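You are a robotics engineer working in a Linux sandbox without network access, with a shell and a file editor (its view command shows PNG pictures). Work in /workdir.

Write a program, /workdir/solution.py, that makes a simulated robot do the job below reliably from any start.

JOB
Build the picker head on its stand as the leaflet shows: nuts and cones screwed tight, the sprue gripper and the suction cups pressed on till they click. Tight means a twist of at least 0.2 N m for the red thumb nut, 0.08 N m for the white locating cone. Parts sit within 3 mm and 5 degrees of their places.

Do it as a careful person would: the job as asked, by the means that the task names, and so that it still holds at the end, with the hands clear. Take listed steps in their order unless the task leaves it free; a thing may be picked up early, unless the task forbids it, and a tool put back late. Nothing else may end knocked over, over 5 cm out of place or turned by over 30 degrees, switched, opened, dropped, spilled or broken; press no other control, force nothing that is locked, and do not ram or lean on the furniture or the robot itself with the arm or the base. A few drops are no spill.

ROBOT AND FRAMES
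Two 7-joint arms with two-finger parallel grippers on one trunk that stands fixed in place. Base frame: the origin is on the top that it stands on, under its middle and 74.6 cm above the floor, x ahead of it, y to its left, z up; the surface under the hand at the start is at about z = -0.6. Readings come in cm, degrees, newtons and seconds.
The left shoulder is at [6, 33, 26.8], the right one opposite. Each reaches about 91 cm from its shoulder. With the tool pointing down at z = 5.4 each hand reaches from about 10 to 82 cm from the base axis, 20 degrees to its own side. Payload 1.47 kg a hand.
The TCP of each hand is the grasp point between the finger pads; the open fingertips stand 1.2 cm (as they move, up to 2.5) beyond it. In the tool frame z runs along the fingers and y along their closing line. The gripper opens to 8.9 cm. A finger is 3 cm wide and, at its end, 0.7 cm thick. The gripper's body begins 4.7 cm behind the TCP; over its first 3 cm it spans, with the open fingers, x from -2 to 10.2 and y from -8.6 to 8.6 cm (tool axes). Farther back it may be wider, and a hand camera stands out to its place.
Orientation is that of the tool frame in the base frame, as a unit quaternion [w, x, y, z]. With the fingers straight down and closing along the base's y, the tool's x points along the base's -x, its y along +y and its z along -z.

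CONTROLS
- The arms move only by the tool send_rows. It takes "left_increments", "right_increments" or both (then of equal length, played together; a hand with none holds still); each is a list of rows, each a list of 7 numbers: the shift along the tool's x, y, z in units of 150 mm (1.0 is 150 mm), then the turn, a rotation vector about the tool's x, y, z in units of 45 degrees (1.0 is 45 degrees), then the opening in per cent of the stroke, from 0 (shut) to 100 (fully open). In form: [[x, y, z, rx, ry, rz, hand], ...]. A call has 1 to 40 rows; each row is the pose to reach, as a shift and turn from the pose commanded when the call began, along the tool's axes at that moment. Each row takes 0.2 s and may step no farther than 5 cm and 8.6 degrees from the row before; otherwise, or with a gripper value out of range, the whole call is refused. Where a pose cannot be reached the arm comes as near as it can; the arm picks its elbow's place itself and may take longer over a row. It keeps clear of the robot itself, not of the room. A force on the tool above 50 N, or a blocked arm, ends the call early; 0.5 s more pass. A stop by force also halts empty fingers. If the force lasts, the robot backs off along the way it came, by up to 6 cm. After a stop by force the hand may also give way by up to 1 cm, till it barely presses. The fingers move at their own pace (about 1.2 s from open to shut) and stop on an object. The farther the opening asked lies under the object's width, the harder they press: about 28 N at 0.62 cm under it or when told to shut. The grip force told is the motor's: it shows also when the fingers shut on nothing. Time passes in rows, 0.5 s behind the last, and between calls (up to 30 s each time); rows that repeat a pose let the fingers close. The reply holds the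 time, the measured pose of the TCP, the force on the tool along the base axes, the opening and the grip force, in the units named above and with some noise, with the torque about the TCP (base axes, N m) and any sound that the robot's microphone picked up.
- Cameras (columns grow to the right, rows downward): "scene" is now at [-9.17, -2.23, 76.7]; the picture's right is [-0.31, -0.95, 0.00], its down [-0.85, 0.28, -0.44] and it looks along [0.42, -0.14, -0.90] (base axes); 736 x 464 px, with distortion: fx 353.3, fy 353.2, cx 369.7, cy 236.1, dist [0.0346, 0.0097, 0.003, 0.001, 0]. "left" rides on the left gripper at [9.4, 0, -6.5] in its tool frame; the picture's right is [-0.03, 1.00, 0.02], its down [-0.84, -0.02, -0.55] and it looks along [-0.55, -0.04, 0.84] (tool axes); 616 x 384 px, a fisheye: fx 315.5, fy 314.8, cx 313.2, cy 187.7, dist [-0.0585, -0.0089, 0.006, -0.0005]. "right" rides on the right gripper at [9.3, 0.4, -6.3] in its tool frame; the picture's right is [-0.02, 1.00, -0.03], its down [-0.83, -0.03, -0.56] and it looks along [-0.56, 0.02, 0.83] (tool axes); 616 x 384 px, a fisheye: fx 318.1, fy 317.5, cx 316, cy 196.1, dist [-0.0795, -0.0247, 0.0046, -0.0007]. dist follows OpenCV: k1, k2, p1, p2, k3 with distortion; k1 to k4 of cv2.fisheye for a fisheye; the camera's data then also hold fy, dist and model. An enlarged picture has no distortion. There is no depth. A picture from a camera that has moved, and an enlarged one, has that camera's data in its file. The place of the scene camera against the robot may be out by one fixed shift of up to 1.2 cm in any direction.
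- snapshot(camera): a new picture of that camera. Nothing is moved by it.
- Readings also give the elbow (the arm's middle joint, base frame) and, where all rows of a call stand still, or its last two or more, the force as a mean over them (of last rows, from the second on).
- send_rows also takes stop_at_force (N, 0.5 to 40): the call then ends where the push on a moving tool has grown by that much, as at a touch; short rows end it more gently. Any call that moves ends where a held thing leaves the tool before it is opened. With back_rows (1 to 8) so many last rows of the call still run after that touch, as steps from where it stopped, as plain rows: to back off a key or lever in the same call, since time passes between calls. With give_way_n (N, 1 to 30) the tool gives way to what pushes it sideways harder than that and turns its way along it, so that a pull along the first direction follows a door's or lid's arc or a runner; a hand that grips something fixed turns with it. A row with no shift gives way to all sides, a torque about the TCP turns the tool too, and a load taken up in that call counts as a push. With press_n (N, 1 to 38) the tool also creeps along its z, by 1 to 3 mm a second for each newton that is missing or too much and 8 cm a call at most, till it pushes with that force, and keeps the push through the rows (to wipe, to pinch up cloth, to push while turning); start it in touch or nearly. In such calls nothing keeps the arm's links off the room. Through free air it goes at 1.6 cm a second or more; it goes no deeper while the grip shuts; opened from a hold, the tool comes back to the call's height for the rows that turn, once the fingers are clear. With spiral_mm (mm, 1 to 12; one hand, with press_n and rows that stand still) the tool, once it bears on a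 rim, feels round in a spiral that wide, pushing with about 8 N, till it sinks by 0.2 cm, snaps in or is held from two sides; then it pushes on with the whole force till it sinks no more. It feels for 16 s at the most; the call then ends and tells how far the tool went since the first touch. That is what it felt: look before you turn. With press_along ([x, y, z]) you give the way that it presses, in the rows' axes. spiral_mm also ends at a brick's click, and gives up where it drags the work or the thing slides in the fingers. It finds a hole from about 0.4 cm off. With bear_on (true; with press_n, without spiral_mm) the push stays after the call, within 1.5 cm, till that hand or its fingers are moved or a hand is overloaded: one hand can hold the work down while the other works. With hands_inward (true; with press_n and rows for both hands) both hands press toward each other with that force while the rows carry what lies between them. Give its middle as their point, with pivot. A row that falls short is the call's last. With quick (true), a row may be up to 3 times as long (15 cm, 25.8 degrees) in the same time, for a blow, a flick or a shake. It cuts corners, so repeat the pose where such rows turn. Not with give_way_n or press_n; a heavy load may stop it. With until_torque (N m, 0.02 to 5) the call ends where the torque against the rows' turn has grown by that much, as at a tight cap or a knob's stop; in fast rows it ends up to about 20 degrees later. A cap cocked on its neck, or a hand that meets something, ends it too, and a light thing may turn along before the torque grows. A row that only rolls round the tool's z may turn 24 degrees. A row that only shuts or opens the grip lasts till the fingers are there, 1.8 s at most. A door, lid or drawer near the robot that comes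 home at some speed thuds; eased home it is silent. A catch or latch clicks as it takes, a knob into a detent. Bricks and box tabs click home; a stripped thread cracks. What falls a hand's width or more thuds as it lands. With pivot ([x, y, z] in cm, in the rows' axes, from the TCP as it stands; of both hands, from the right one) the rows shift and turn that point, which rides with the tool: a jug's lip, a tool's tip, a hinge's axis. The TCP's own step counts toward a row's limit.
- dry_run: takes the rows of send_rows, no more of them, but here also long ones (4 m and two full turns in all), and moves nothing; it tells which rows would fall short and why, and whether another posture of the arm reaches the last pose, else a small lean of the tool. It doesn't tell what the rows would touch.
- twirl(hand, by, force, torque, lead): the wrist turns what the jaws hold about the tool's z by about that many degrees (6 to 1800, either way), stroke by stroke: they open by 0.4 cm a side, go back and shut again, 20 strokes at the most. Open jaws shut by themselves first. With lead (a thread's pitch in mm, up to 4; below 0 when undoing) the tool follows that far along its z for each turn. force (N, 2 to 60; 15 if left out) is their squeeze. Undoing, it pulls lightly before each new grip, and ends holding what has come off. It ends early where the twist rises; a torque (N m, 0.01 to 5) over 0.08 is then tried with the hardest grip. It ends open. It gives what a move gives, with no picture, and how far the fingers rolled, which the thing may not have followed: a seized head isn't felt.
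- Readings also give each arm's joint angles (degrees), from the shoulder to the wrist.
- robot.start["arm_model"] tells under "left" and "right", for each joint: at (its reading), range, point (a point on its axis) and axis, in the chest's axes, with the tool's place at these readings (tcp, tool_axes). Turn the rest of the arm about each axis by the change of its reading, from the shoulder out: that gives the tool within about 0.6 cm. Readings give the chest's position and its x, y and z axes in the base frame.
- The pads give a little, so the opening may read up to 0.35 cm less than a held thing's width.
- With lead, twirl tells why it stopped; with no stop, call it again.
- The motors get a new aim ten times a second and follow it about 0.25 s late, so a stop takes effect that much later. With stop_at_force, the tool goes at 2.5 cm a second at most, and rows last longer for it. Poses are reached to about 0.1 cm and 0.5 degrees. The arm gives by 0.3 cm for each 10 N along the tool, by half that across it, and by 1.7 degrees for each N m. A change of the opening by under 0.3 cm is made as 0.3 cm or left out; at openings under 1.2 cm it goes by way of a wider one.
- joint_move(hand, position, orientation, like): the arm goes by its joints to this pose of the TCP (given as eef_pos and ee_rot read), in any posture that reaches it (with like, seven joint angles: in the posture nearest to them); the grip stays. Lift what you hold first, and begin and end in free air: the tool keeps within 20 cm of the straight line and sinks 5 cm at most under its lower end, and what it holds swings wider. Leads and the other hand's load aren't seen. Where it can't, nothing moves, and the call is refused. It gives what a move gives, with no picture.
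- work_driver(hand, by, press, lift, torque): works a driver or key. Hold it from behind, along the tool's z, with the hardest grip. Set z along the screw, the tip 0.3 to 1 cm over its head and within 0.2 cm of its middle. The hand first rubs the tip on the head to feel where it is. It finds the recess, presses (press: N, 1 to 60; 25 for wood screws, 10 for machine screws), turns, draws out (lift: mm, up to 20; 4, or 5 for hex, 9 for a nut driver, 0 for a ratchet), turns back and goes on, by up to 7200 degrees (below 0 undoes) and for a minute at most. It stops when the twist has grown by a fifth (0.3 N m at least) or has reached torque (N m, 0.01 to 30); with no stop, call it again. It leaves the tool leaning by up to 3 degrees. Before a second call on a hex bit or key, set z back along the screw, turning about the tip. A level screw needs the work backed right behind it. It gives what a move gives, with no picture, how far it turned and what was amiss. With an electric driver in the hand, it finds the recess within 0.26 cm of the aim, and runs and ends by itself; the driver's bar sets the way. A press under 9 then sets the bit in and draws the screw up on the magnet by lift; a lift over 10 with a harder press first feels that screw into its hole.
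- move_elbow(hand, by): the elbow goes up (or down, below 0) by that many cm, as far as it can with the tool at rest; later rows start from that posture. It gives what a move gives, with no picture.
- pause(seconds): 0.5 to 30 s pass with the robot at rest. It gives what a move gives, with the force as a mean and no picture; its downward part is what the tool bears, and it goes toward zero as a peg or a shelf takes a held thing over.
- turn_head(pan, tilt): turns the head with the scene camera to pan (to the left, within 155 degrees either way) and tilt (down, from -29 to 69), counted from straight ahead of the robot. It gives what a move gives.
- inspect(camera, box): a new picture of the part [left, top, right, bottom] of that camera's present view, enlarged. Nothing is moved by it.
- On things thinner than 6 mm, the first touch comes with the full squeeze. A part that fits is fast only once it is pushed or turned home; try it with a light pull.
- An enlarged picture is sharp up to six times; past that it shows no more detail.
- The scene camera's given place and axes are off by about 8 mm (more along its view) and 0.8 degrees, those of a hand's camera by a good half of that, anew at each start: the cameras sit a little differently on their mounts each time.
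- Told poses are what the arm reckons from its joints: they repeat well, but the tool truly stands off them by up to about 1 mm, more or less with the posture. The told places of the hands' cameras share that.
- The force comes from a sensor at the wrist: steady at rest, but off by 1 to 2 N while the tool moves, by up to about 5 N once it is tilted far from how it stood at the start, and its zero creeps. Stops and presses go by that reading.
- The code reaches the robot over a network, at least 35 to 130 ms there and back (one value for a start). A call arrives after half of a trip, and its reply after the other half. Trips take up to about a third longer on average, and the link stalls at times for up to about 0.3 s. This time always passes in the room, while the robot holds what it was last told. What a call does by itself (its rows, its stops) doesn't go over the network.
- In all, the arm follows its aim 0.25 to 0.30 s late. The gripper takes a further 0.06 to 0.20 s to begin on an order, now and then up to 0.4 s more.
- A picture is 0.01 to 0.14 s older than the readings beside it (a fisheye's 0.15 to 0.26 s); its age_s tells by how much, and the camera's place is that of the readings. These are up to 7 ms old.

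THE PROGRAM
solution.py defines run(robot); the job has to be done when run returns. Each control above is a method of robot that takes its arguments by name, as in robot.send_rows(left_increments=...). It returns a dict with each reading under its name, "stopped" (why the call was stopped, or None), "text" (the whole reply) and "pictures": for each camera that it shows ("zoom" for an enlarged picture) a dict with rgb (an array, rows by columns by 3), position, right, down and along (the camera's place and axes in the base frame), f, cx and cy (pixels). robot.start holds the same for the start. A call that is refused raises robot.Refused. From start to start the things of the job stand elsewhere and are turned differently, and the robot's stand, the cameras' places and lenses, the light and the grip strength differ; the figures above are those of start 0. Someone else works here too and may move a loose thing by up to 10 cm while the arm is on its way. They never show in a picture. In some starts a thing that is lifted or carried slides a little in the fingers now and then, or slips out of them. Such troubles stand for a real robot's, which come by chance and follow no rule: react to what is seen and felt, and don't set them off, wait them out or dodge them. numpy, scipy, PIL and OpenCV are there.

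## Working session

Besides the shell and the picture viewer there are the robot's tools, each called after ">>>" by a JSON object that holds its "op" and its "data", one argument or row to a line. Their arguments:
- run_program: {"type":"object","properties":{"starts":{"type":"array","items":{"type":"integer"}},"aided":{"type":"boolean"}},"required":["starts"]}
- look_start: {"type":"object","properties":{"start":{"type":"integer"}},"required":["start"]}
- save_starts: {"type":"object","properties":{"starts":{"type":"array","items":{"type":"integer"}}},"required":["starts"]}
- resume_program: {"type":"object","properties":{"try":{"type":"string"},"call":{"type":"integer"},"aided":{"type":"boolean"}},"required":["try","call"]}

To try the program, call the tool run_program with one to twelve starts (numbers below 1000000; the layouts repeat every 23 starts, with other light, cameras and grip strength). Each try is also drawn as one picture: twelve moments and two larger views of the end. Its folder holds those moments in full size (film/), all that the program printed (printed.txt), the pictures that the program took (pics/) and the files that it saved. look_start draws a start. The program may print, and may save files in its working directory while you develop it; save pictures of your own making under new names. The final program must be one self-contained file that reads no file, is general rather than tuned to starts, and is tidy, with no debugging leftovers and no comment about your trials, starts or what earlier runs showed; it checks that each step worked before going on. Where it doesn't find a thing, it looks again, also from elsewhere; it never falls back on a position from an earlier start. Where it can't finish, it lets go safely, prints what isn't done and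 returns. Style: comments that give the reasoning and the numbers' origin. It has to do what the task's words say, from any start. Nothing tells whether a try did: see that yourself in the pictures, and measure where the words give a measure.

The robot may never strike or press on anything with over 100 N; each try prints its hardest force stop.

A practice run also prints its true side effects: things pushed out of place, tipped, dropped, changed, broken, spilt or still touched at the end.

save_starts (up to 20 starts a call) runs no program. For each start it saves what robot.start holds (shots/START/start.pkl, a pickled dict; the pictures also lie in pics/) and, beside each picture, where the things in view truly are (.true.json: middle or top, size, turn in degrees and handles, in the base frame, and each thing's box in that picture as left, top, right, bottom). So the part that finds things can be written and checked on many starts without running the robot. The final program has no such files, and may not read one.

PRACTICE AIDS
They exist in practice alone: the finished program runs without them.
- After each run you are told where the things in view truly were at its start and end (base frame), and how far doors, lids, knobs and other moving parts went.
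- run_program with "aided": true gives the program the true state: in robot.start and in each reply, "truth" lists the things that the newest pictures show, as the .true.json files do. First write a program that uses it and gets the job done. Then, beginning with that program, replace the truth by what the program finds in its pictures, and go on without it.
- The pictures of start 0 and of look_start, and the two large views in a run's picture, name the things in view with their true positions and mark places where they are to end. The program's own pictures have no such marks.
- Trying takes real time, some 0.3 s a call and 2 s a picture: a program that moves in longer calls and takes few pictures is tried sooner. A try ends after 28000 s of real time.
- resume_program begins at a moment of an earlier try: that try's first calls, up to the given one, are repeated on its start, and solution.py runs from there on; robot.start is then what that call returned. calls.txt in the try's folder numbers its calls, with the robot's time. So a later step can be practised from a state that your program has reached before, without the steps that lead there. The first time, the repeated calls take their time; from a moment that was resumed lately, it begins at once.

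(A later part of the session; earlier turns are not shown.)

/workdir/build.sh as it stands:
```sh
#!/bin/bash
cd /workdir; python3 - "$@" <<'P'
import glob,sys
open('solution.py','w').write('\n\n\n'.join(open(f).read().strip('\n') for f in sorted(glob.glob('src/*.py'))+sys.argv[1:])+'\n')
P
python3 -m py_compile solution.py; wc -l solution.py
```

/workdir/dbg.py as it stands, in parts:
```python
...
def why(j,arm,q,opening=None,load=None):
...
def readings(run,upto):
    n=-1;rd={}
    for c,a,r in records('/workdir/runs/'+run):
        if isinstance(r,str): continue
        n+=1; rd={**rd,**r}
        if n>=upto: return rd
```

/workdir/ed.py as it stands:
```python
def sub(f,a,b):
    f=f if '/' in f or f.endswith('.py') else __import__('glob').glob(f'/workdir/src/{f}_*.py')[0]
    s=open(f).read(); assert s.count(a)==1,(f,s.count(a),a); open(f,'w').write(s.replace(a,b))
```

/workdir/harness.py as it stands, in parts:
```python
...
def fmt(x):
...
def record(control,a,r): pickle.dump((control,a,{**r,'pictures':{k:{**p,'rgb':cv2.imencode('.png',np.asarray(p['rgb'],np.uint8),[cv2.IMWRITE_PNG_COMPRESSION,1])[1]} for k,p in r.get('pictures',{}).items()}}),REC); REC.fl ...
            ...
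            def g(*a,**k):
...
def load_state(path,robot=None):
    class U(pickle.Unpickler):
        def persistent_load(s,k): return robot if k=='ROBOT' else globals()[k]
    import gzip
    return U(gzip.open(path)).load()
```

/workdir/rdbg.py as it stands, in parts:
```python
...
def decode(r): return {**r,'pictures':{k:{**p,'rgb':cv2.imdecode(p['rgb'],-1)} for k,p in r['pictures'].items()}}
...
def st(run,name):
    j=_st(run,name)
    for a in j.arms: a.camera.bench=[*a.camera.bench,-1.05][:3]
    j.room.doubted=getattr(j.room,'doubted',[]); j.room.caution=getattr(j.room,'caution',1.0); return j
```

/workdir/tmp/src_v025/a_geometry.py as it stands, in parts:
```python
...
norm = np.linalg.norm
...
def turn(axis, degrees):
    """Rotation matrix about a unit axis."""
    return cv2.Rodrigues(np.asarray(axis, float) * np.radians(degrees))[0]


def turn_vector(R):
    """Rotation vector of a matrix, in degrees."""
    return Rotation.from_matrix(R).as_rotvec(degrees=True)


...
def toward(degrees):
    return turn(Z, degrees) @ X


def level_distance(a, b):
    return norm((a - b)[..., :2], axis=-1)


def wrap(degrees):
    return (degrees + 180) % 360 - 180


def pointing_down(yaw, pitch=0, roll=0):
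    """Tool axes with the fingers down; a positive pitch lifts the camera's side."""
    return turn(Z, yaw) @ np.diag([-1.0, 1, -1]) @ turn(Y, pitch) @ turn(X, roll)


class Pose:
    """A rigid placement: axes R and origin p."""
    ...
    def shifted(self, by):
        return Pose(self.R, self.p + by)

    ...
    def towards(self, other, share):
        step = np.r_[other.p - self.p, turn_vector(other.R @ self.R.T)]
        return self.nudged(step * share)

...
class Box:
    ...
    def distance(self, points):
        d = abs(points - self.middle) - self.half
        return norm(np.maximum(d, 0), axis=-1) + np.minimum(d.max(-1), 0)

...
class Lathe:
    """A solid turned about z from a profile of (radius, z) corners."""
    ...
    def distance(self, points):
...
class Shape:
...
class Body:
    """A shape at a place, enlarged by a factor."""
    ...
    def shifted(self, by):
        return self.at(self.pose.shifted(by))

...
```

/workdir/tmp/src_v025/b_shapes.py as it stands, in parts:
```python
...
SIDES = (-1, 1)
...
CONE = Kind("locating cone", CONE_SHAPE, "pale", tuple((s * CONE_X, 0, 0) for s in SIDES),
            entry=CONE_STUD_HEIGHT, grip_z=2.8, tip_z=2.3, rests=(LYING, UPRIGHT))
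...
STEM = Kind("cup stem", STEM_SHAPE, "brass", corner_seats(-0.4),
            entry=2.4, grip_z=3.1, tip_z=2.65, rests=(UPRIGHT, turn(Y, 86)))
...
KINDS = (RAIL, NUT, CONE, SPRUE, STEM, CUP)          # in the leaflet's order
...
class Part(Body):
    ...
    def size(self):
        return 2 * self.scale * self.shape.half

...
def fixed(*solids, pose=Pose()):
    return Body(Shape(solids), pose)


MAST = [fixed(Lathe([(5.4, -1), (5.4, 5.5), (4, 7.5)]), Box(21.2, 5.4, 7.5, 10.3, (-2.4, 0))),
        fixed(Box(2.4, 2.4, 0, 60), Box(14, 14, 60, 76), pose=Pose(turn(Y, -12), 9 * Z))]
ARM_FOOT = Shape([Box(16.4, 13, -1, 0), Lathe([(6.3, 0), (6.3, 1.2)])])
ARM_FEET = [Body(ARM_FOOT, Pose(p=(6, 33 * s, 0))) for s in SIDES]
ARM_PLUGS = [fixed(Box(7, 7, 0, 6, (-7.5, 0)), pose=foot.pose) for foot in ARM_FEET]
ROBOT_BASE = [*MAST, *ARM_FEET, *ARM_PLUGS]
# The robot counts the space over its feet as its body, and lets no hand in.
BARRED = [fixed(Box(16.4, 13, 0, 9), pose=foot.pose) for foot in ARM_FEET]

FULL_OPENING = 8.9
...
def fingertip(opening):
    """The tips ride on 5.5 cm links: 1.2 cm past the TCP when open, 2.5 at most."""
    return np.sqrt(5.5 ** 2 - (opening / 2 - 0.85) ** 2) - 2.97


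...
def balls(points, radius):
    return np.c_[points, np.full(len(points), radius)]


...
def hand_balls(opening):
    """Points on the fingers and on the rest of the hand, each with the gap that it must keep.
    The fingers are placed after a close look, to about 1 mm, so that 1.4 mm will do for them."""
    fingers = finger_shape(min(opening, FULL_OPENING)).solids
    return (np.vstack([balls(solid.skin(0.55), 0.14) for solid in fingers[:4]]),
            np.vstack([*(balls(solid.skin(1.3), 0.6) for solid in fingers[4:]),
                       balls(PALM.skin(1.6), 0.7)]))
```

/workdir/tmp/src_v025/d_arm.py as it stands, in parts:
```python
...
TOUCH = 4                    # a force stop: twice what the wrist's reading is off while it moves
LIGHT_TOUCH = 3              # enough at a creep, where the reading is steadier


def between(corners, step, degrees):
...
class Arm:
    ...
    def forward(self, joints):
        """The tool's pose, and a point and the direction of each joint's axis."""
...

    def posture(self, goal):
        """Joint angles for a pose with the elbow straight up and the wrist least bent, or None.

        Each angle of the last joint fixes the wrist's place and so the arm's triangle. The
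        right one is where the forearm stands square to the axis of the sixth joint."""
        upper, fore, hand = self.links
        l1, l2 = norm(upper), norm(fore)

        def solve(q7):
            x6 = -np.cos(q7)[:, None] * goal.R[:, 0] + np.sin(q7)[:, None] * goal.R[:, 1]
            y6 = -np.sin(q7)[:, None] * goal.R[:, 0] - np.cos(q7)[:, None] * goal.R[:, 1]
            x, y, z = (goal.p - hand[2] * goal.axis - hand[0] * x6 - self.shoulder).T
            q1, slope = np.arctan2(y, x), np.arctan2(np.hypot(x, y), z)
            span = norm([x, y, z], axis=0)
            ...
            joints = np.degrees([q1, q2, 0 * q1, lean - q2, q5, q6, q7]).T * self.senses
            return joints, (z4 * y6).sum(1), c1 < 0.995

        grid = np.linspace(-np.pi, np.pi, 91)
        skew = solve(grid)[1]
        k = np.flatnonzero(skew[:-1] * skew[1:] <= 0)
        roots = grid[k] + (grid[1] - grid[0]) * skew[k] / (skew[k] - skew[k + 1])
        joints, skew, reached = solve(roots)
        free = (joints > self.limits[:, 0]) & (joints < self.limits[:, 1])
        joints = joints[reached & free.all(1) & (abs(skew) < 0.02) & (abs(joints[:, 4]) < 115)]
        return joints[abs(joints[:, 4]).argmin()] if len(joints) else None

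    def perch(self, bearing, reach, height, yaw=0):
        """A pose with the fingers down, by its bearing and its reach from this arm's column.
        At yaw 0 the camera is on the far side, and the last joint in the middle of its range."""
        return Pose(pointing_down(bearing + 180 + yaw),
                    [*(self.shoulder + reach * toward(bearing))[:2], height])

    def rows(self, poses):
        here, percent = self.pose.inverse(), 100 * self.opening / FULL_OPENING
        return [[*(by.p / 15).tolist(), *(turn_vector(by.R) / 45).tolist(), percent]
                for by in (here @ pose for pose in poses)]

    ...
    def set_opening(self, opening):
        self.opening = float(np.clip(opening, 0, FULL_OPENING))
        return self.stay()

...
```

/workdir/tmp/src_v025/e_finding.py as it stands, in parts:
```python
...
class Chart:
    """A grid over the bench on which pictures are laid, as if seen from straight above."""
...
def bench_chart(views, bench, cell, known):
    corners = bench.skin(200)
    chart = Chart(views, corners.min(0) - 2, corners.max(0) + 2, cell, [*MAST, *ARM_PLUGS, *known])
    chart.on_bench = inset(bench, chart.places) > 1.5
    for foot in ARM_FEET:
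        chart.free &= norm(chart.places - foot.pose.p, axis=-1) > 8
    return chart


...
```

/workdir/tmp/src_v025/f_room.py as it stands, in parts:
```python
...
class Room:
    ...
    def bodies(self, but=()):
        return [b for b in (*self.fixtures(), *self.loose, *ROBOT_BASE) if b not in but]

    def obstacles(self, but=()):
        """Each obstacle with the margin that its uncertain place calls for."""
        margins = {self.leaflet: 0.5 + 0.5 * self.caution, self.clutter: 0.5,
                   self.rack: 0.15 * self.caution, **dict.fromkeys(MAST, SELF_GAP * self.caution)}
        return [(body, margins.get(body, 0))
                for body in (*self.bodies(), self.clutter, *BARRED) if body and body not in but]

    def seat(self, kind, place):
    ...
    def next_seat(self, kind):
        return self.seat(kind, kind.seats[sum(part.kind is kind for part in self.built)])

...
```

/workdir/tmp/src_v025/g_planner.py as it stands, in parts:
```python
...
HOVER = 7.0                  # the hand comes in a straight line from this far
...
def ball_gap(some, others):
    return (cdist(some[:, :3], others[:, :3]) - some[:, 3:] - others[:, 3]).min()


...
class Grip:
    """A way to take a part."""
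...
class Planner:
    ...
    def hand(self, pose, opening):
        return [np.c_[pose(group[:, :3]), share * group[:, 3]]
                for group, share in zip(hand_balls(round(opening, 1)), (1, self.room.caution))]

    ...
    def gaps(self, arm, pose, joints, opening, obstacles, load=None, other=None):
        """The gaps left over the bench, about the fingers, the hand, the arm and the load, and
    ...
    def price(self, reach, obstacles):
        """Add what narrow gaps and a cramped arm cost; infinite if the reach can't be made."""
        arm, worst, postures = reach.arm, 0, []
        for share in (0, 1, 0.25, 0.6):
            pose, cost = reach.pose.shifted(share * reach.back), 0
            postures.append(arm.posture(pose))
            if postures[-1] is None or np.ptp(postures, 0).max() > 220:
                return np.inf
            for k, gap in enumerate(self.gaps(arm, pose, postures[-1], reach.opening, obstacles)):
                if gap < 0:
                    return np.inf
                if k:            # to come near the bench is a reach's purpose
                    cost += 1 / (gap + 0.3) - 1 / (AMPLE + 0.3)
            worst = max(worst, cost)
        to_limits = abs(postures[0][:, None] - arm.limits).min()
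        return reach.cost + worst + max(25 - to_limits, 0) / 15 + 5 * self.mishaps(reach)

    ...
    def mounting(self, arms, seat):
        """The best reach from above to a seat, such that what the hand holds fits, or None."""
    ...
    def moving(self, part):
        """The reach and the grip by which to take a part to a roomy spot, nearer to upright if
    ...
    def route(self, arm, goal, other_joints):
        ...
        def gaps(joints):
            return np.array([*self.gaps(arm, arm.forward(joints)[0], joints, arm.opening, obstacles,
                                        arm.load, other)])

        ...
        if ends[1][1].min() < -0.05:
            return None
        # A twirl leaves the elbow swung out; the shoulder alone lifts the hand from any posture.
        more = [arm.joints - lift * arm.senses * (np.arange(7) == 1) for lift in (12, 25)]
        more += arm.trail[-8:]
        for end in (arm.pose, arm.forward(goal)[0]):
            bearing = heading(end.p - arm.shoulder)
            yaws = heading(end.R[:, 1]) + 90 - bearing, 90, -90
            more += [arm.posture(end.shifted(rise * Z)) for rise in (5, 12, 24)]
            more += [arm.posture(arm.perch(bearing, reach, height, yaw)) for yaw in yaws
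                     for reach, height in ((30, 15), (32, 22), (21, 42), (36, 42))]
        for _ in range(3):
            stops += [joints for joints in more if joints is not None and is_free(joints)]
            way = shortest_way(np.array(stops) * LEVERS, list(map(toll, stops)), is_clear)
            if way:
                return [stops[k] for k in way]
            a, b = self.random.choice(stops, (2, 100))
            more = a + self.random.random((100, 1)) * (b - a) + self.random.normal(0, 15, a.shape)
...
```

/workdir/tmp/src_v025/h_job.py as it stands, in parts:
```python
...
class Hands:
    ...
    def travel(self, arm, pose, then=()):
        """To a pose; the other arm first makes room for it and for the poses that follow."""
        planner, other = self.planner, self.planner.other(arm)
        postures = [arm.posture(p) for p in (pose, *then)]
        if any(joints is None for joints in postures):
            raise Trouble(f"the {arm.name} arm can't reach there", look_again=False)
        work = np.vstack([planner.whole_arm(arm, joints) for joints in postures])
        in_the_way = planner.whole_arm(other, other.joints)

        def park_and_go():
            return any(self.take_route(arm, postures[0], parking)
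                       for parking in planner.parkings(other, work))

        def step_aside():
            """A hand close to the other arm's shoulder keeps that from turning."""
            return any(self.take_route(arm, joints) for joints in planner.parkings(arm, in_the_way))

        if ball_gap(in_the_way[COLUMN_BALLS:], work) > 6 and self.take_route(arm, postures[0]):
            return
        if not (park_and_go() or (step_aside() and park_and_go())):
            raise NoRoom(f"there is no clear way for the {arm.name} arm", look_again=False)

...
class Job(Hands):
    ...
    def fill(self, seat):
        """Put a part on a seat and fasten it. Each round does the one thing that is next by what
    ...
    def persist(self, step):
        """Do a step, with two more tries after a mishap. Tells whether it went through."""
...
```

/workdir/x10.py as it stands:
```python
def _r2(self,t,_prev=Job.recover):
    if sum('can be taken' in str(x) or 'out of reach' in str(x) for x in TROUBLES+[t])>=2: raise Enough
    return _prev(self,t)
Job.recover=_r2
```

```bash
cd /workdir && cat > tmp/y2.py <<'E'
exec(open('/workdir/rdbg.py').read())
run='026_start20'
j=st(run,sorted(f[:-3] for f in os.listdir('/workdir/runs/'+run) if f.startswith('t') and f.endswith('.gz'))[0])
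room,pl=j.room,j.planner
seat=room.next_seat(STEM); print(fmt(seat),fmt(room.stand),'leaflet',fmt(room.leaflet), fmt(room.loose))
for a in j.arms: print(a.name,a.limits.T,[norm(l) for l in a.links],a.links)
for c in (1,.1):
  room.caution=c; ob=room.obstacles()
  for arm in j.arms:
    for yaw in range(0,360,15):
        pose=Grip(yaw).pose(seat); line=[]
        for sh in (0,.25,.6,1):
            P=pose.shifted(sh*(STEM.entry+HOVER)*Z); q=arm.posture(P)
            line.append('-' if q is None else fmt(np.array([*pl.gaps(arm,P,q,seat.size[1]+.6,ob)])))
        q=arm.posture(pose)
        if q is not None and c==1: print(arm.name,yaw,line,fmt(q),why(j,arm,q,seat.size[1]+.6))
E
python3 tmp/y2.py | cut -c1-330
```

```text
stem@[32.54 -39.87 5.83]/0 body@[28.27 -32.94 4.03]y88.7k0.922 leaflet body@[56.09 -36.39 -0.03]y87.3k0.956 (gripper@[34.47 -6.85 0.90]/90 cone@[10.80 -22.21 0.90]/90 cone@[30.85 -63.51 0.90]/90 stem@[20.32 -45.82 2.14]/0 stem@[26.10 -46.36 2.14]/0 stem@[19.34 -32.56 2.14]/0 stem@[51.13 -62.83 2.14]/0 nut@[28.87 -43.21 0.71]/0 c
left [[-170. -113. -170.   -2. -170.  -90. -167.]
 [ 170.  115.  170.  180.  170.  173.  167.]] [np.float64(29.772781066547253), np.float64(35.11565035707015), np.float64(25.823191657497766)] (array([ 5.25,  0.  , 29.31]), array([-7.75, -0.  , 34.25]), array([-7.6 ,  0.01, 24.68]))
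right [[-170. -113. -170.   -2. -170.  -90. -167.]
 [ 170.  115.  170.  180.  170.  173.  167.]] [np.float64(29.773943315210985), np.float64(35.11032184415289), np.float64(25.825278579973393)] (array([ 5.25, -0.  , 29.31]), array([-7.75,  0.01, 34.24]), array([-7.6 , -0.  , 24.68]))
right 0 ['[6.00 0.10 2.00 2.00 2.00]', '[8.35 2.00 2.00 2.00 2.00]', '[11.64 2.00 2.00 2.00 2.00]', '[15.40 2.00 2.00 2.00 2.00]'] [-15 -24 -0 167 -0 38 166] ['fing-rail@[32.70 -33.05 4.96]/0:0.1']
right 15 ['[6.00 0.10 2.00 2.00 2.00]', '[8.35 2.00 2.00 2.00 2.00]', '[11.64 2.00 2.00 2.00 2.00]', '[15.40 2.00 2.00 2.00 2.00]'] [-14 -24 -0 167 0 38 150] ['fing-rail@[32.70 -33.05 4.96]/0:0.1']
right 30 ['[6.00 0.10 2.00 2.00 2.00]', '[8.35 2.00 2.00 2.00 2.00]', '[11.64 2.00 2.00 2.00 2.00]', '[15.40 2.00 2.00 2.00 2.00]'] [-14 -24 -0 167 0 38 135] ['fing-body@[28.27 -32.94 4.03]y88.7k0.922:1.4', 'fing-rail@[32.70 -33.05 4.96]/0:0.1']
right 45 ['[6.00 0.10 2.00 2.00 2.00]', '[8.35 2.00 2.00 2.00 2.00]', '[11.64 2.00 2.00 2.00 2.00]', '[15.40 2.00 2.00 2.00 2.00]'] [-15 -24 -0 167 -0 38 121] ['fing-body@[28.27 -32.94 4.03]y88.7k0.922:1.4', 'fing-rail@[32.70 -33.05 4.96]/0:0.1']
right 60 ['[6.00 0.10 2.00 2.00 2.00]', '[8.35 2.00 2.00 2.00 2.00]', '[11.64 2.00 2.00 2.00 2.00]', '[15.40 2.00 2.00 2.00 2.00]'] [-15 -24 -0 167 -0 38 106] ['fing-rail@[32.70 -33.05 4.96]/0:0.1']
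right 75 ['[6.00 0.10 2.00 2.00 2.00]', '[8.35 2.00 2.00 2.00 2.00]', '[11.64 2.00 2.00 2.00 2.00]', '[15.40 2.00 2.00 2.00 2.00]'] [-14 -24 -0 167 0 38 90] ['fing-rail@[32.70 -33.05 4.96]/0:0.1']
right 90 ['[6.00 0.10 2.00 2.00 2.00]', '[8.35 2.00 2.00 2.00 2.00]', '[11.64 2.00 2.00 2.00 2.00]', '[15.40 2.00 2.00 2.00 2.00]'] [-14 -24 -0 167 0 38 75] ['fing-rail@[32.70 -33.05 4.96]/0:0.1']
right 105 ['[6.00 0.10 2.00 2.00 2.00]', '[8.35 2.00 2.00 2.00 2.00]', '[11.64 2.00 2.00 2.00 2.00]', '[15.40 2.00 2.00 2.00 2.00]'] [-15 -24 -0 167 -0 38 61] ['fing-rail@[32.70 -33.05 4.96]/0:0.1']
right 120 ['[6.00 0.10 2.00 2.00 2.00]', '[8.35 2.00 2.00 2.00 2.00]', '[11.64 2.00 2.00 2.00 2.00]', '[15.40 2.00 2.00 2.00 2.00]'] [-15 -24 -0 167 -0 38 46] ['fing-rail@[32.70 -33.05 4.96]/0:0.1']
right 135 ['[6.00 0.10 2.00 2.00 2.00]', '[8.35 2.00 2.00 2.00 2.00]', '[11.64 2.00 2.00 2.00 2.00]', '[15.40 2.00 2.00 2.00 2.00]'] [-14 -24 -0 167 0 38 30] ['fing-body@[28.27 -32.94 4.03]y88.7k0.922:1.4', 'fing-rail@[32.70 -33.05 4.96]/0:0.1']
right 150 ['[6.00 0.10 2.00 2.00 2.00]', '[8.35 2.00 2.00 2.00 2.00]', '[11.64 2.00 2.00 2.00 2.00]', '[15.40 2.00 2.00 2.00 2.00]'] [-14 -24 -0 167 0 38 15] ['fing-body@[28.27 -32.94 4.03]y88.7k0.922:1.5', 'fing-rail@[32.70 -33.05 4.96]/0:0.1']
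right 165 ['[6.00 0.10 2.00 2.00 2.00]', '[8.35 2.00 2.00 2.00 2.00]', '[11.64 2.00 2.00 2.00 2.00]', '[15.40 2.00 2.00 2.00 2.00]'] [-15 -24 -0 167 -0 38 1] ['fing-rail@[32.70 -33.05 4.96]/0:0.1']
right 180 ['[6.00 0.10 2.00 2.00 2.00]', '[8.35 2.00 2.00 2.00 2.00]', '[11.64 2.00 2.00 2.00 2.00]', '[15.40 2.00 2.00 2.00 2.00]'] [-15 -24 -0 167 -0 38 -14] ['fing-rail@[32.70 -33.05 4.96]/0:0.1']
right 195 ['[6.00 0.10 2.00 2.00 2.00]', '[8.35 2.00 2.00 2.00 2.00]', '[11.64 2.00 2.00 2.00 2.00]', '[15.40 2.00 2.00 2.00 2.00]'] [-14 -24 -0 167 0 38 -30] ['fing-rail@[32.70 -33.05 4.96]/0:0.1']
right 210 ['[6.00 0.10 2.00 2.00 2.00]', '[8.35 2.00 2.00 2.00 2.00]', '[11.64 2.00 2.00 2.00 2.00]', '[15.40 2.00 2.00 2.00 2.00]'] [-14 -24 -0 167 0 38 -45] ['fing-body@[28.27 -32.94 4.03]y88.7k0.922:1.4', 'fing-rail@[32.70 -33.05 4.96]/0:0.1']
right 225 ['[6.00 0.10 2.00 2.00 2.00]', '[8.35 2.00 2.00 2.00 2.00]', '[11.64 2.00 2.00 2.00 2.00]', '[15.40 2.00 2.00 2.00 2.00]'] [-15 -24 -0 167 -0 38 -59] ['fing-body@[28.27 -32.94 4.03]y88.7k0.922:1.4', 'fing-rail@[32.70 -33.05 4.96]/0:0.1']
right 240 ['[6.00 0.10 2.00 2.00 2.00]', '[8.35 2.00 2.00 2.00 2.00]', '[11.64 2.00 2.00 2.00 2.00]', '[15.40 2.00 2.00 2.00 2.00]'] [-15 -24 -0 167 -0 38 -74] ['fing-rail@[32.70 -33.05 4.96]/0:0.1']
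right 255 ['[6.00 0.10 2.00 2.00 2.00]', '[8.35 2.00 2.00 2.00 2.00]', '[11.64 2.00 2.00 2.00 2.00]', '[15.40 2.00 2.00 2.00 2.00]'] [-14 -24 -0 167 0 38 -90] ['fing-rail@[32.70 -33.05 4.96]/0:0.1']
right 270 ['[6.00 0.10 2.00 2.00 2.00]', '[8.35 2.00 2.00 2.00 2.00]', '[11.64 2.00 2.00 2.00 2.00]', '[15.40 2.00 2.00 2.00 2.00]'] [-14 -24 -0 167 0 38 -105] ['fing-rail@[32.70 -33.05 4.96]/0:0.1']
right 285 ['[6.00 0.10 2.00 2.00 2.00]', '[8.35 2.00 2.00 2.00 2.00]', '[11.64 2.00 2.00 2.00 2.00]', '[15.40 2.00 2.00 2.00 2.00]'] [-15 -24 -0 167 -0 38 -119] ['fing-rail@[32.70 -33.05 4.96]/0:0.1']
right 300 ['[6.00 0.10 2.00 2.00 2.00]', '[8.35 2.00 2.00 2.00 2.00]', '[11.64 2.00 2.00 2.00 2.00]', '[15.40 2.00 2.00 2.00 2.00]'] [-15 -24 -0 167 -0 38 -134] ['fing-rail@[32.70 -33.05 4.96]/0:0.1']
right 315 ['[6.00 0.10 2.00 2.00 2.00]', '[8.35 2.00 2.00 2.00 2.00]', '[11.64 2.00 2.00 2.00 2.00]', '[15.40 2.00 2.00 2.00 2.00]'] [-14 -24 -0 167 0 38 -150] ['fing-body@[28.27 -32.94 4.03]y88.7k0.922:1.4', 'fing-rail@[32.70 -33.05 4.96]/0:0.1']
right 330 ['[6.00 0.10 2.00 2.00 2.00]', '[8.35 2.00 2.00 2.00 2.00]', '[11.64 2.00 2.00 2.00 2.00]', '[15.40 2.00 2.00 2.00 2.00]'] [-14 -24 -0 167 0 38 -165] ['fing-body@[28.27 -32.94 4.03]y88.7k0.922:1.5', 'fing-rail@[32.70 -33.05 4.96]/0:0.1']
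```

```bash
cd /workdir && cat > tmp/y2.py <<'E'
exec(open('/workdir/rdbg.py').read())
j=st('026_start20','f8')
room,pl=j.room,j.planner
seat=room.next_seat(STEM); print(fmt(seat),fmt(room.stand))
ob=room.obstacles()
for arm in j.arms:
    for yaw in range(0,360,15):
        pose=Grip(yaw).pose(seat); line=[]
        for sh in (0,.25,.6,1):
            P=pose.shifted(sh*(STEM.entry+HOVER)*Z); q=arm.posture(P)
            line.append('-' if q is None else f'{min([*pl.gaps(arm,P,q,seat.size[1]+.6,ob)][1:]):.1f}')
        q=arm.posture(pose)
        if q is not None: print(arm.name,yaw,*line,[re.sub(r'@.*:',':',w) for w in why(j,arm,q,seat.size[1]+.6) if float(w.split(':')[-1])<.6],[re.sub(r'@.*:',':',w) for w in why(j,arm,arm.posture(P),seat.size[1]+.6) if float(w.split(':')[-1])<.6])
E
python3 tmp/y2.py | cut -c1-200
```

```text
stem@[23.69 -39.66 5.83]/0 body@[28.27 -32.94 4.03]y88.7k0.922
```

```bash
cd /workdir; ls x*.py; grep -l load_state x*.py | head -3; cat x8.py 2>/dev/null | head -20 | cut -c1-220; cat x9.py; grep -h "fall short" runs/02*/log.txt | cut -c1-420 | sort | uniq | head -6; grep "=== FILL 8" runs/026_start20/log.txt; cat ed.py
```

```text
x1.py
x10.py
x2.py
x7.py
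x8.py
x9.py
xlib.py
NAMES={'rail':RAIL,'nut':NUT,'cone':CONE,'gripper':SPRUE,'stem':STEM,'cup':CUP}
def build(self):
    self.prepare(); room=self.room; pl=self.planner
    def easiest(kind):
        plans=[(p,pl.picking(p,self.arms,lambda g:not g.pitch and not g.aside,False)) for p in room.loose if p.kind is kind]
        return min([x for x in plans if x[1]],key=lambda x:x[1][0].cost)
    def true(arm,part):
        self.look(arm); T=[np.array(t['centre']) for t in self.link.readings['truth'] if NAMES.get(t['name'].split()[-1]) is part.kind]
        return min(T,key=lambda q:norm(q-part.middle))
    part,(reach,grip)=easiest(CUP); arm=reach.arm; arm.set_opening(reach.opening); self.approach(reach); arm.slide(reach.pose.shifted(3*Z),.5); arm.glide(reach.hover)
    try:
        part=self.locate(arm,part); arm.slide(grip.pose(part),.5,stop_at_force=4); w=part.size[1]
        for name,steps in dict(direct=[-.62],two=[.1,-.62],three=[.05,-.28,-.62],light=[-.3],hard=[-1.0]).items():
            out=[]
            for k in range(6):
                for s in steps: r=arm.set_opening(w+s)
                seq=[f"{arm.width:.1f}/{arm.reading('grasp_force'):.0f}"+'!'*bool(r['stopped'])]
                for _ in range(2): r=arm.stay(2); seq.append(f"{arm.width:.1f}/{arm.reading('grasp_force'):.0f}"+'!'*bool(r['stopped']))
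                out.append(' '.join(seq)); arm.set_opening(reach.opening); arm.stay(2)
            say('CUP',name,' | '.join(out))
MAXT=45; _arr=Arm.check_arrival; DROP={}
def arrival(self,reply,goal):
    rng=DROP.setdefault('rng',np.random.default_rng(int(abs(JOB.link.robot.start['pictures']['left']['f'])*1000)))
    if self.load and not reply['stopped'] and DROP.get('n',0)<6 and rng.random()<.035:
        DROP['n']=DROP.get('n',0)+1; say('TROUBLE FORCED DROP',self.load.kind.name,fmt(JOB.room.stand.pose.local(self.pose.p)))
        o=self.opening; self.set_opening(self.width+1.2); self.stay(4); self.set_opening(o)
    return _arr(self,reply,goal)
Arm.check_arrival=arrival
     . 112 dry_run L 3 ["left hand would fall short: row 1, 2, 3 (row 1: the arm would meet the robot's body; short by 2.2 cm and 0.0 degrees; another posture of the arm reaches the last pose)"]
     . 123 dry_run R 3 ["right hand would fall short: row 1, 2, 3 (row 1: the arm would meet the robot's body; short by 2.3 cm and 0.0 degrees; another posture of the arm reaches the last pose)"]
     . 420 dry_run L 3 ['left hand would fall short: row 2, 3 (row 2: the arm would meet the other arm; short by 1.2 cm and 0.0 degrees; no clear posture reaches the last pose from here; it does with the tool turned by [-14.0, 0.0, -4.0] degrees about the base axes)']
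    . 1277 dry_run R 3 ['right hand would fall short: row 3 (row 3: the arm would meet the other arm; short by 2.0 cm and 0.0 degrees; another posture of the arm reaches the last pose)']
    . 1694 dry_run R 3 ["right hand would fall short: row 3 (row 3: the arm would meet the robot's body; short by 0.4 cm and 0.0 degrees; no clear posture reaches the last pose from here; it does with the tool turned by [-5.0, 10.0, 10.0] degrees about the base axes)"]
    . 1696 dry_run R 3 ["right hand would fall short: row 3 (row 3: the arm would meet the robot's body; short by 0.4 cm and 0.0 degrees; no clear posture reaches the last pose from here; it does with the tool turned by [-5.0, 10.0, 10.0] degrees about the base axes)"]
=== FILL 8 stem@[23.69 -39.66 5.83]/0 call 687
def sub(f,a,b):
    f=f if '/' in f or f.endswith('.py') else __import__('glob').glob(f'/workdir/src/{f}_*.py')[0]
    s=open(f).read(); assert s.count(a)==1,(f,s.count(a),a); open(f,'w').write(s.replace(a,b))
```

```bash
cd /workdir && cat > mkres.py <<'E'
"""mkres.py RUN STATE -> res.py with the state embedded; resumed(robot) gives the job; default run() builds on"""
import sys,base64
b=base64.b64encode(open(f'/workdir/runs/{sys.argv[1]}/{sys.argv[2]}.gz','rb').read()).decode()
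open('/workdir/res.py','w').write(f'''import base64
STATE="{b}"
def resumed(robot):
    global JOB
    open('state.gz','wb').write(base64.b64decode(STATE)); JOB=job=load_state('state.gz',robot); job.link.readings.update(robot.start); record('start',{{}},{{**job.link.readings,'pictures':{{}}}}); return job
def run(robot):
    job=resumed(robot)
    try:
        for kind in [k for k in KINDS for _ in k.seats][len(job.room.built):{sys.argv[3] if len(sys.argv)>3 else 99}]:
            seat=job.room.next_seat(kind); job.fill(seat); job.room.built.append(seat); job.room.caution=1.0
        print('built'); job.persist(job.withdraw)
    except Enough: print('too many troubles')
    except Exception: print(traceback.format_exc()[-900:])
''')
print(len(b))
E
python3 mkres.py 026_start22 f0; cat > x11.py <<'E'
def run(robot):
    job=resumed(robot); room,pl=job.room,job.planner; arm=job.arms[0]; arm.set_opening(0)
    tips=hand_balls(0)[0][:,:3]
    def pose(x,y,z,R): return Pose(R,np.array([x,y,z])-(tips@R.T)[(tips@R.T)[:,2].argmin()]*Z-fingertip(0)*R[:,2]*[1,1,0])
    def lean(yaw,bearing,by): return turn(np.cross(Z,toward(bearing)),by)@pointing_down(yaw)
    job.travel(arm,pose(13,-15,4,lean(90,90,25)),[pose(13,-22,0,lean(90,90,25))])
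    print('right',fmt(job.arms[1].joints))
    def probe(name,a,b,R):
        A,B=pose(*a,R),pose(*b,R); way=[A.towards(B,s) for s in np.linspace(0,1,34)]
        pre=[Pose(R,arm.pose.p),Pose(R,[*A.p[:2],arm.pose.p[2]])]
        t=job.link('dry_run',left_increments=arm.rows(pre+way))['text']
        m=re.search(r'fall short: rows? (\d+).*?\((.*?);(.*?);',t)
        if not m: print(name,'free',t[:60]); return
        P=(pre+way)[int(m[1])-1]; f,p=pl.hand(P,0); col=job.arms[1].balls(job.arms[1].joints)[0]
        print(name,'row',m[1],m[2][-16:],m[3][:16],'tcp',fmt(P.p),'box f %.2f p %.2f'%tuple(BARRED[0].distance(g[:,:3],9).min() for g in(f,p)),'axis f %.2f p %.2f'%tuple(level_distance(g[:,:3],ARM_FEET[0].pose.p).min() for g in(f,p)))
    for z in(-.5,2,6,9):
        for x in(6,10,13,15): probe(f'side x{x} z{z}',(x,-21,z),(x,-29,z),lean(90,75,30))
    for x in(6,10,13): probe(f'flat x{x}',(x,-21,-.5),(x,-29,-.5),lean(0,80,35))
    for y in(-27,-30,-33): probe(f'front y{y}',(19,y,-.5),(11,y,-.5),lean(60,40,35))
E
./build.sh harness.py res.py x11.py
```

```text
2910792
2710 solution.py
```

>>> {"op": "resume_program", "data": {
  "try": "026_start22",
  "call": 105,
  "aided": true
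}}

```text
start 22: the program ran to its end; ended at 175 s after 25 calls; force stops 0; side effects: none; picture: runs/027_start22/film.png
truly, at the start (base frame, cm): aluminium rail middle [30.1, -0.9, 0.1], turned -76.0 degrees; aluminium rail middle [22.6, -0.6, 0.1], turned -96.0 degrees; brass cup stem middle [10.0, -46.4, 1.4], turned -149.0 degrees; brass cup stem middle [29.8, -66.3, 1.4], turned -153.0 degrees; brass cup stem middle [27.5, -44.1, 1.4], turned -77.0 degrees; brass cup stem middle [18.8, -43.3, 1.4], turned -71.0 degrees; red thumb nut middle [50.8, 6.7, -0.1], turned 128.0 degrees; white locating cone middle [13.0, -25.6, 0.1], turned 16.0 degrees; red thumb nut middle [30.6, -51.6, -0.1], turned -99.0 degrees; white locating cone middle [41.6, -19.9, 0.1], turned -39.0 degrees; blue suction cup middle [46.7, -51.6, 0.3], turned -103.0 degrees; blue suction cup middle [21.8, -40.2, 0.3], turned 179.0 degrees; blue suction cup middle [45.7, -10.4, 0.3], turned 134.0 degrees; blue suction cup middle [30.1, -33.9, 0.3], turned 58.0 degrees; sprue gripper middle [37.9, -32.6, 0.1], turned 134.0 degrees; leaflet middle [60.7, -25.3, 13.3], turned -92.0 degrees
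truly, at the end (base frame, cm): aluminium rail middle [30.1, -0.9, 0.1], turned -76.0 degrees; aluminium rail middle [22.6, -0.6, 0.1], turned -96.0 degrees; brass cup stem middle [10.0, -46.4, 1.4], turned -149.0 degrees; brass cup stem middle [29.8, -66.3, 1.4], turned -153.0 degrees; brass cup stem middle [27.5, -44.1, 1.4], turned -77.0 degrees; brass cup stem middle [18.8, -43.3, 1.4], turned -71.0 degrees; red thumb nut middle [50.8, 6.7, -0.1], turned 128.0 degrees; white locating cone middle [13.0, -25.6, 0.1], turned 16.0 degrees; red thumb nut middle [30.6, -51.6, -0.1], turned -99.0 degrees; white locating cone middle [41.6, -19.9, 0.1], turned -39.0 degrees; blue suction cup middle [46.7, -51.6, 0.3], turned -103.0 degrees; blue suction cup middle [21.8, -40.2, 0.3], turned 179.0 degrees; blue suction cup middle [45.7, -10.4, 0.3], turned 134.0 degrees; blue suction cup middle [30.1, -33.9, 0.3], turned 58.0 degrees; sprue gripper middle [37.9, -32.6, 0.1], turned 134.0 degrees; stem rack middle [35.9, -45.5, 1.1], turned -80.0 degrees
right [-116 -14 -4 103 -1 91 1]
side x6 z-0.5 row 11 the robot's body  short by 0.5 cm tcp [6.32 -21.75 2.47] box f 2.18 p 2.26 axis f 8.70 p 4.54
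side x10 z-0.5 row 17 the robot's body  short by 0.5 cm tcp [10.32 -23.20 2.47] box f 0.73 p 1.99 axis f 8.02 p 4.86
side x13 z-0.5 row 32 the robot's body  short by 0.3 cm tcp [13.32 -26.84 2.47] box f -1.75 p -0.84 axis f 7.34 p 6.74
side x15 z-0.5 free every row is in reach
side x6 z2 row 10 the robot's body  short by 0.5 cm tcp [6.32 -21.51 4.97] box f 2.42 p 4.41 axis f 8.94 p 4.78
side x10 z2 row 17 the robot's body  short by 0.5 cm tcp [10.32 -23.20 4.97] box f 0.73 p 2.71 axis f 8.02 p 4.86
side x13 z2 row 29 the robot's body  short by 0.4 cm tcp [13.32 -26.11 4.97] box f -1.82 p -0.14 axis f 7.73 p 6.77
side x15 z2 free every row is in reach
side x6 z6 row 9 et the other arm  short by 0.4 cm tcp [6.32 -21.26 8.97] box f 2.67 p 4.98 axis f 9.19 p 5.02
side x10 z6 row 15 et the other arm  short by 0.5 cm tcp [10.32 -22.72 8.97] box f 1.21 p 3.66 axis f 8.46 p 5.18
side x13 z6 row 29 the robot's body  short by 0.4 cm tcp [13.32 -26.11 8.97] box f -1.58 p 1.59 axis f 7.73 p 6.77
side x15 z6 free every row is in reach
side x6 z9 row 8 et the other arm  short by 0.5 cm tcp [6.32 -21.02 11.97] box f 3.27 p 6.84 axis f 9.43 p 5.26
side x10 z9 row 19 et the other arm  short by 0.4 cm tcp [10.32 -23.69 11.97] box f 1.43 p 5.27 axis f 7.58 p 4.57
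side x13 z9 row 26 et the other arm  short by 0.5 cm tcp [13.32 -25.39 11.97] box f 0.61 p 4.55 axis f 8.16 p 6.83
side x15 z9 row 33 et the other arm  short by 0.4 cm tcp [15.32 -27.08 11.97] box f 0.19 p 4.01 axis f 9.04 p 7.98
flat x6 row 23 the robot's body  short by 0.4 cm tcp [6.25 -24.46 2.06] box f 0.04 p 0.43 axis f 6.59 p 7.02
flat x10 row 25 the robot's body  short by 0.3 cm tcp [10.25 -24.94 2.06] box f -0.39 p -0.05 axis f 6.63 p 7.04
flat x13 row 33 the robot's body  short by 0.4 cm tcp [13.25 -26.88 2.06] box f -1.86 p -1.31 axis f 6.91 p 7.19
front y-27 row 29 the robot's body  short by 0.5 cm tcp [13.78 -26.09 2.49] box f -1.58 p -0.12 axis f 7.61 p 5.19
front y-30 row 26 the robot's body  short by 0.5 cm tcp [14.51 -29.09 2.49] box f -1.69 p -0.95 axis f 6.67 p 5.79
front y-33 row 21 the robot's body  short by 0.5 cm tcp [15.72 -32.09 2.49] box f -0.69 p -0.94 axis f 7.55 p 7.61
```

```bash
cd /workdir; grep -n "ARM_FOOT\|ARM_FEET\|ARM_PLUGS\|BARRED\|ROBOT_BASE\|\.posture(" src/*.py | cut -c1-150; PYTHONPATH=. python3 - <<'P'
from ed import sub
sub('b','''ARM_FOOT = Shape([Box(16.4, 13, -1, 0), Lathe([(6.3, 0), (6.3, 1.2)])])
ARM_FEET = [Body(ARM_FOOT, Pose(p=(6, 33 * s, 0))) for s in SIDES]
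ARM_PLUGS = [fixed(Box(7, 7, 0, 6, (-7.5, 0)), pose=foot.pose) for foot in ARM_FEET]
ROBOT_BASE = [*MAST, *ARM_FEET, *ARM_PLUGS]
# The robot counts the space over its feet as its body, and lets no hand in.
BARRED = [fixed(Box(16.4, 13, 0, 9), pose=foot.pose) for foot in ARM_FEET]
''','''ARM_FOOT = Shape([Box(16.4, 13, -1, 0)])
ARM_FEET = [Body(ARM_FOOT, Pose(p=(6, 33 * s, 0))) for s in SIDES]
FLANGES_AND_PLUGS = [fixed(Lathe([(6.3, 0), (6.3, 1.2)]), Box(7, 7, 0, 6, (-7.5, 0)),
                           pose=foot.pose) for foot in ARM_FEET]
ROBOT_BASE = [*MAST, *ARM_FEET, *FLANGES_AND_PLUGS]
# The robot counts the space over its flanges as its body, and keeps the hands 7 mm from it.
BARRED = [fixed(Lathe([(7, -1), (7, 10)]), pose=foot.pose) for foot in ARM_FEET]
''')
sub('e','''    chart = Chart(views, corners.min(0) - 2, corners.max(0) + 2, cell, [*MAST, *ARM_PLUGS, *known])
''','''    chart = Chart(views, corners.min(0) - 2, corners.max(0) + 2, cell,
                  [*MAST, *FLANGES_AND_PLUGS, *known])
''')
sub('f','''        """Each obstacle with the margin that its uncertain place calls for."""
''','''        """Each obstacle with the margin that its uncertain place calls for. The arms' flat feet
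        count as bench: parts may lie there, and the fingers come down with a force stop."""
''')
sub('f','''        return [(body, margins.get(body, 0))
                for body in (*self.bodies(), self.clutter, *BARRED) if body and body not in but]
''','''        bodies = [*self.bodies(but=ARM_FEET), self.clutter, *BARRED]
        return [(body, margins.get(body, 0)) for body in bodies if body and body not in but]
''')
sub('d','''    def posture(self, goal):
        """Joint angles for a pose with the elbow straight up and the wrist least bent, or None.

        Each angle of the last joint fixes the wrist's place and so the arm's triangle. The
        right one is where the forearm stands square to the axis of the sixth joint."""
''','''    def posture(self, goal, flipped=False):
        """Joint angles for a pose with the elbow straight up and the wrist least bent, or None.

        Each angle of the last joint fixes the wrist's place and so the arm's triangle. The
        right one is where the forearm stands square to the axis of the sixth joint. The hand
        hangs 7.6 cm beyond the wrist; if that is `flipped` over, as far short of it."""
''')
sub('d','''        free = (joints > self.limits[:, 0]) & (joints < self.limits[:, 1])
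        joints = joints[reached & free.all(1) & (abs(skew) < 0.02) & (abs(joints[:, 4]) < 115)]
        return joints[abs(joints[:, 4]).argmin()] if len(joints) else None
''','''        is_wanted = abs(joints[:, 4]) > 165 if flipped else abs(joints[:, 4]) < FLIPPED_FROM
        joints = joints[reached & is_wanted & (abs(skew) < 0.02)]
        if flipped and len(joints):
            joints = self.eased(joints[0], goal)[None]
        joints = joints[((joints > self.limits[:, 0]) & (joints < self.limits[:, 1])).all(1)]
        return joints[abs(joints[:, 4]).argmin()] if len(joints) else None

    def eased(self, joints, goal):
        """The forearm can't quite roll by half a turn, so it stays 20 degrees within its range.
        Newton's method finds how the other joints make up for that."""
        joints = np.r_[joints[:4], 155 * self.inward, joints[5:]]
        for _ in range(6):
            tool, points, axes = self.forward(joints)
            J = np.vstack([np.radians(np.cross(axes, tool.p - points)).T, axes.T])
            miss = np.r_[goal.p - tool.p, turn_vector(goal.R @ tool.R.T)]
            joints = wrap(joints + np.linalg.pinv(J * (np.arange(7) != 4)) @ miss)
        return joints if norm(miss) < 0.01 else joints * np.nan

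    def postures(self, poses):
        """Postures for poses along one way, on which the wrist can't flip; or None."""
        for flipped in (False, True):
            found = list(itertools.takewhile(lambda joints: joints is not None,
                                             (self.posture(pose, flipped) for pose in poses)))
            if len(found) == len(poses):
                return found
        return None
''')
sub('d','''LIGHT_TOUCH = 3              # enough at a creep, where the reading is steadier
''','''LIGHT_TOUCH = 3              # enough at a creep, where the reading is steadier
FLIPPED_FROM = 115           # the forearm's roll from which on the wrist counts as flipped over
''')
sub('g','''        arm, worst, postures = reach.arm, 0, []
        for share in (0, 1, 0.25, 0.6):
            pose, cost = reach.pose.shifted(share * reach.back), 0
            postures.append(arm.posture(pose))
            if postures[-1] is None or np.ptp(postures, 0).max() > 220:
                return np.inf
            for k, gap in enumerate(self.gaps(arm, pose, postures[-1], reach.opening, obstacles)):
''','''        poses = [reach.pose.shifted(share * reach.back) for share in (0, 1, 0.25, 0.6)]
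        arm, worst, postures = reach.arm, 0, reach.arm.postures(poses)
        if not postures or np.ptp(postures, 0).max() > 220:
            return np.inf
        for pose, joints in zip(poses, postures):
            cost = 4 * (abs(joints[4]) > FLIPPED_FROM)
            for k, gap in enumerate(self.gaps(arm, pose, joints, reach.opening, obstacles)):
''')
sub('g','''            more += [arm.posture(end.shifted(rise * Z)) for rise in (5, 12, 24)]
''','''            more += [arm.posture(end.shifted(rise * Z), flipped) for rise in (5, 12, 24)
                     for flipped in {False, *(abs(joints[4]) > FLIPPED_FROM for joints in stops)}]
''')
sub('h','''        postures = [arm.posture(p) for p in (pose, *then)]
        if any(joints is None for joints in postures):
''','''        postures = arm.postures([pose, *then])
        if not postures:
''')
P
cat > tmp/y2.py <<'E'
exec(open('/workdir/rdbg.py').read())
j=st('026_start20','f8')
room,pl=j.room,j.planner
seat=room.next_seat(STEM); t=time.time()
r=pl.mounting(j.arms,seat); print(fmt(r),time.time()-t); a=r.arm
Q=a.postures([r.hover,r.pose]); print(fmt(Q),[why(j,a,q,r.opening) for q in Q],fmt(a.joints),fmt(j.arms[0].joints))
for rr in (13,14,15,16,18,20,22,24):
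    P=a.perch(10,rr,8,0); print(rr,fmt(a.posture(P)),[fmt(q:=a.posture(a.perch(10,rr,8,y),True))+str(q is not None and np.round(min([*pl.gaps(a,a.perch(10,rr,8,y),q,3,[(b,0) for b in BARRED])]),1)) for y in(0,90,-90)])
j=st('026_start22','f0'); room,pl=j.room,j.planner
c=[p for p in room.loose if p.kind is CONE][1]; t=time.time(); print(fmt(c),fmt(pl.moving(c)),time.time()-t)
E
python3 tmp/y2.py | cut -c1-400
```

```text
src/b_shapes.py:143:ARM_FOOT = Shape([Box(16.4, 13, -1, 0), Lathe([(6.3, 0), (6.3, 1.2)])])
src/b_shapes.py:144:ARM_FEET = [Body(ARM_FOOT, Pose(p=(6, 33 * s, 0))) for s in SIDES]
src/b_shapes.py:145:ARM_PLUGS = [fixed(Box(7, 7, 0, 6, (-7.5, 0)), pose=foot.pose) for foot in ARM_FEET]
src/b_shapes.py:146:ROBOT_BASE = [*MAST, *ARM_FEET, *ARM_PLUGS]
src/b_shapes.py:148:BARRED = [fixed(Box(16.4, 13, 0, 9), pose=foot.pose) for foot in ARM_FEET]
src/e_finding.py:82:    chart = Chart(views, corners.min(0) - 2, corners.max(0) + 2, cell, [*MAST, *ARM_PLUGS, *known])
src/e_finding.py:84:    for foot in ARM_FEET:
src/e_finding.py:117:    chart = bench_chart(views, bench, 0.5, [*ARM_FEET, *known])
src/e_finding.py:241:        hiding = [body for body in known if body.shape not in (STAND, STAND_FOOT, ARM_FOOT)]
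src/e_finding.py:297:        for foot in ARM_FEET:
src/f_room.py:28:        return [b for b in (*self.fixtures(), *self.loose, *ROBOT_BASE) if b not in but]
src/f_room.py:35:                for body in (*self.bodies(), self.clutter, *BARRED) if body and body not in but]
src/f_room.py:97:                + all(norm(part.middle - foot.pose.p) > 60 for foot in ARM_FEET)
src/g_planner.py:191:            postures.append(arm.posture(pose))
src/g_planner.py:265:        obstacles = self.room.obstacles(ROBOT_BASE + BARRED)
src/g_planner.py:421:            more += [arm.posture(end.shifted(rise * Z)) for rise in (5, 12, 24)]
src/g_planner.py:422:            more += [arm.posture(arm.perch(bearing, reach, height, yaw)) for yaw in yaws
src/g_planner.py:440:            joints = arm.posture(pose)
src/h_job.py:54:        postures = [arm.posture(p) for p in (pose, *then)]
src/h_job.py:78:            joints = arm.posture(pose)
None 0.144942045211792Traceback (most recent call last):
  File "/workdir/tmp/y2.py", line 5, in <module>
    r=pl.mounting(j.arms,seat); print(fmt(r),time.time()-t); a=r.arm
                                                               ^^^^^
AttributeError: 'NoneType' object has no attribute 'arm'
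```

```bash
cd /workdir && cat > tmp/y3.py <<'E'
exec(open('/workdir/rdbg.py').read())
j=st('026_start20','f8')
room,pl=j.room,j.planner
seat=room.next_seat(STEM); a=j.arms[1]
_e=Arm.eased
def e(s,q,g): r=_e(s,q,g); print('  eased',fmt(q),fmt(r)); return r
Arm.eased=e
for y in(0,90,180):
  for h in (0,9.4):
    P=Grip(y).pose(seat).shifted(h*Z); q=a.posture(P,True); print(y,h,fmt(q),q is not None and (fmt(np.array([*pl.gaps(a,P,q,2.6,room.obstacles())])),why(j,a,q,2.6)))
    if q is not None: g=a.balls(q); print('   wrist-col,up',ball_gap(g[3],g[0]),ball_gap(g[3],g[1]))
E
python3 tmp/y3.py | cut -c1-300
```

```text
  eased [-21 -10 -0 154 -180 -36 -21] [nan nan nan nan nan nan nan]
0 0 None False
  eased [-21 -22 -0 147 -180 -55 -21] [40 -34 -41 149 155 -61 17]
0 9.4 [40 -34 -41 149 155 -61 17] ('[15.41 2.00 2.00 2.00 0.84]', ['palm-up:1.3'])
   wrist-col,up 11.40033207867209 10.309348086911047
  eased [-21 -10 -0 154 180 -36 -111] [nan nan nan nan nan nan nan]
90 0 None False
  eased [-21 -22 -0 147 180 -55 -111] [40 -34 -41 149 155 -61 -73]
90 9.4 [40 -34 -41 149 155 -61 -73] ('[15.41 2.00 2.00 2.00 2.00]', [])
   wrist-col,up 11.40033349967485 10.309237376312911
  eased [-21 -10 -0 154 -180 -36 159] [nan nan nan nan nan nan nan]
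180 0 None False
  eased [-21 -22 -0 147 -180 -55 159] [40 -34 -41 149 155 -61 -163]
180 9.4 [40 -34 -41 149 155 -61 -163] ('[15.41 2.00 2.00 2.00 2.00]', [])
   wrist-col,up 11.40033196572984 10.309194581974918
```

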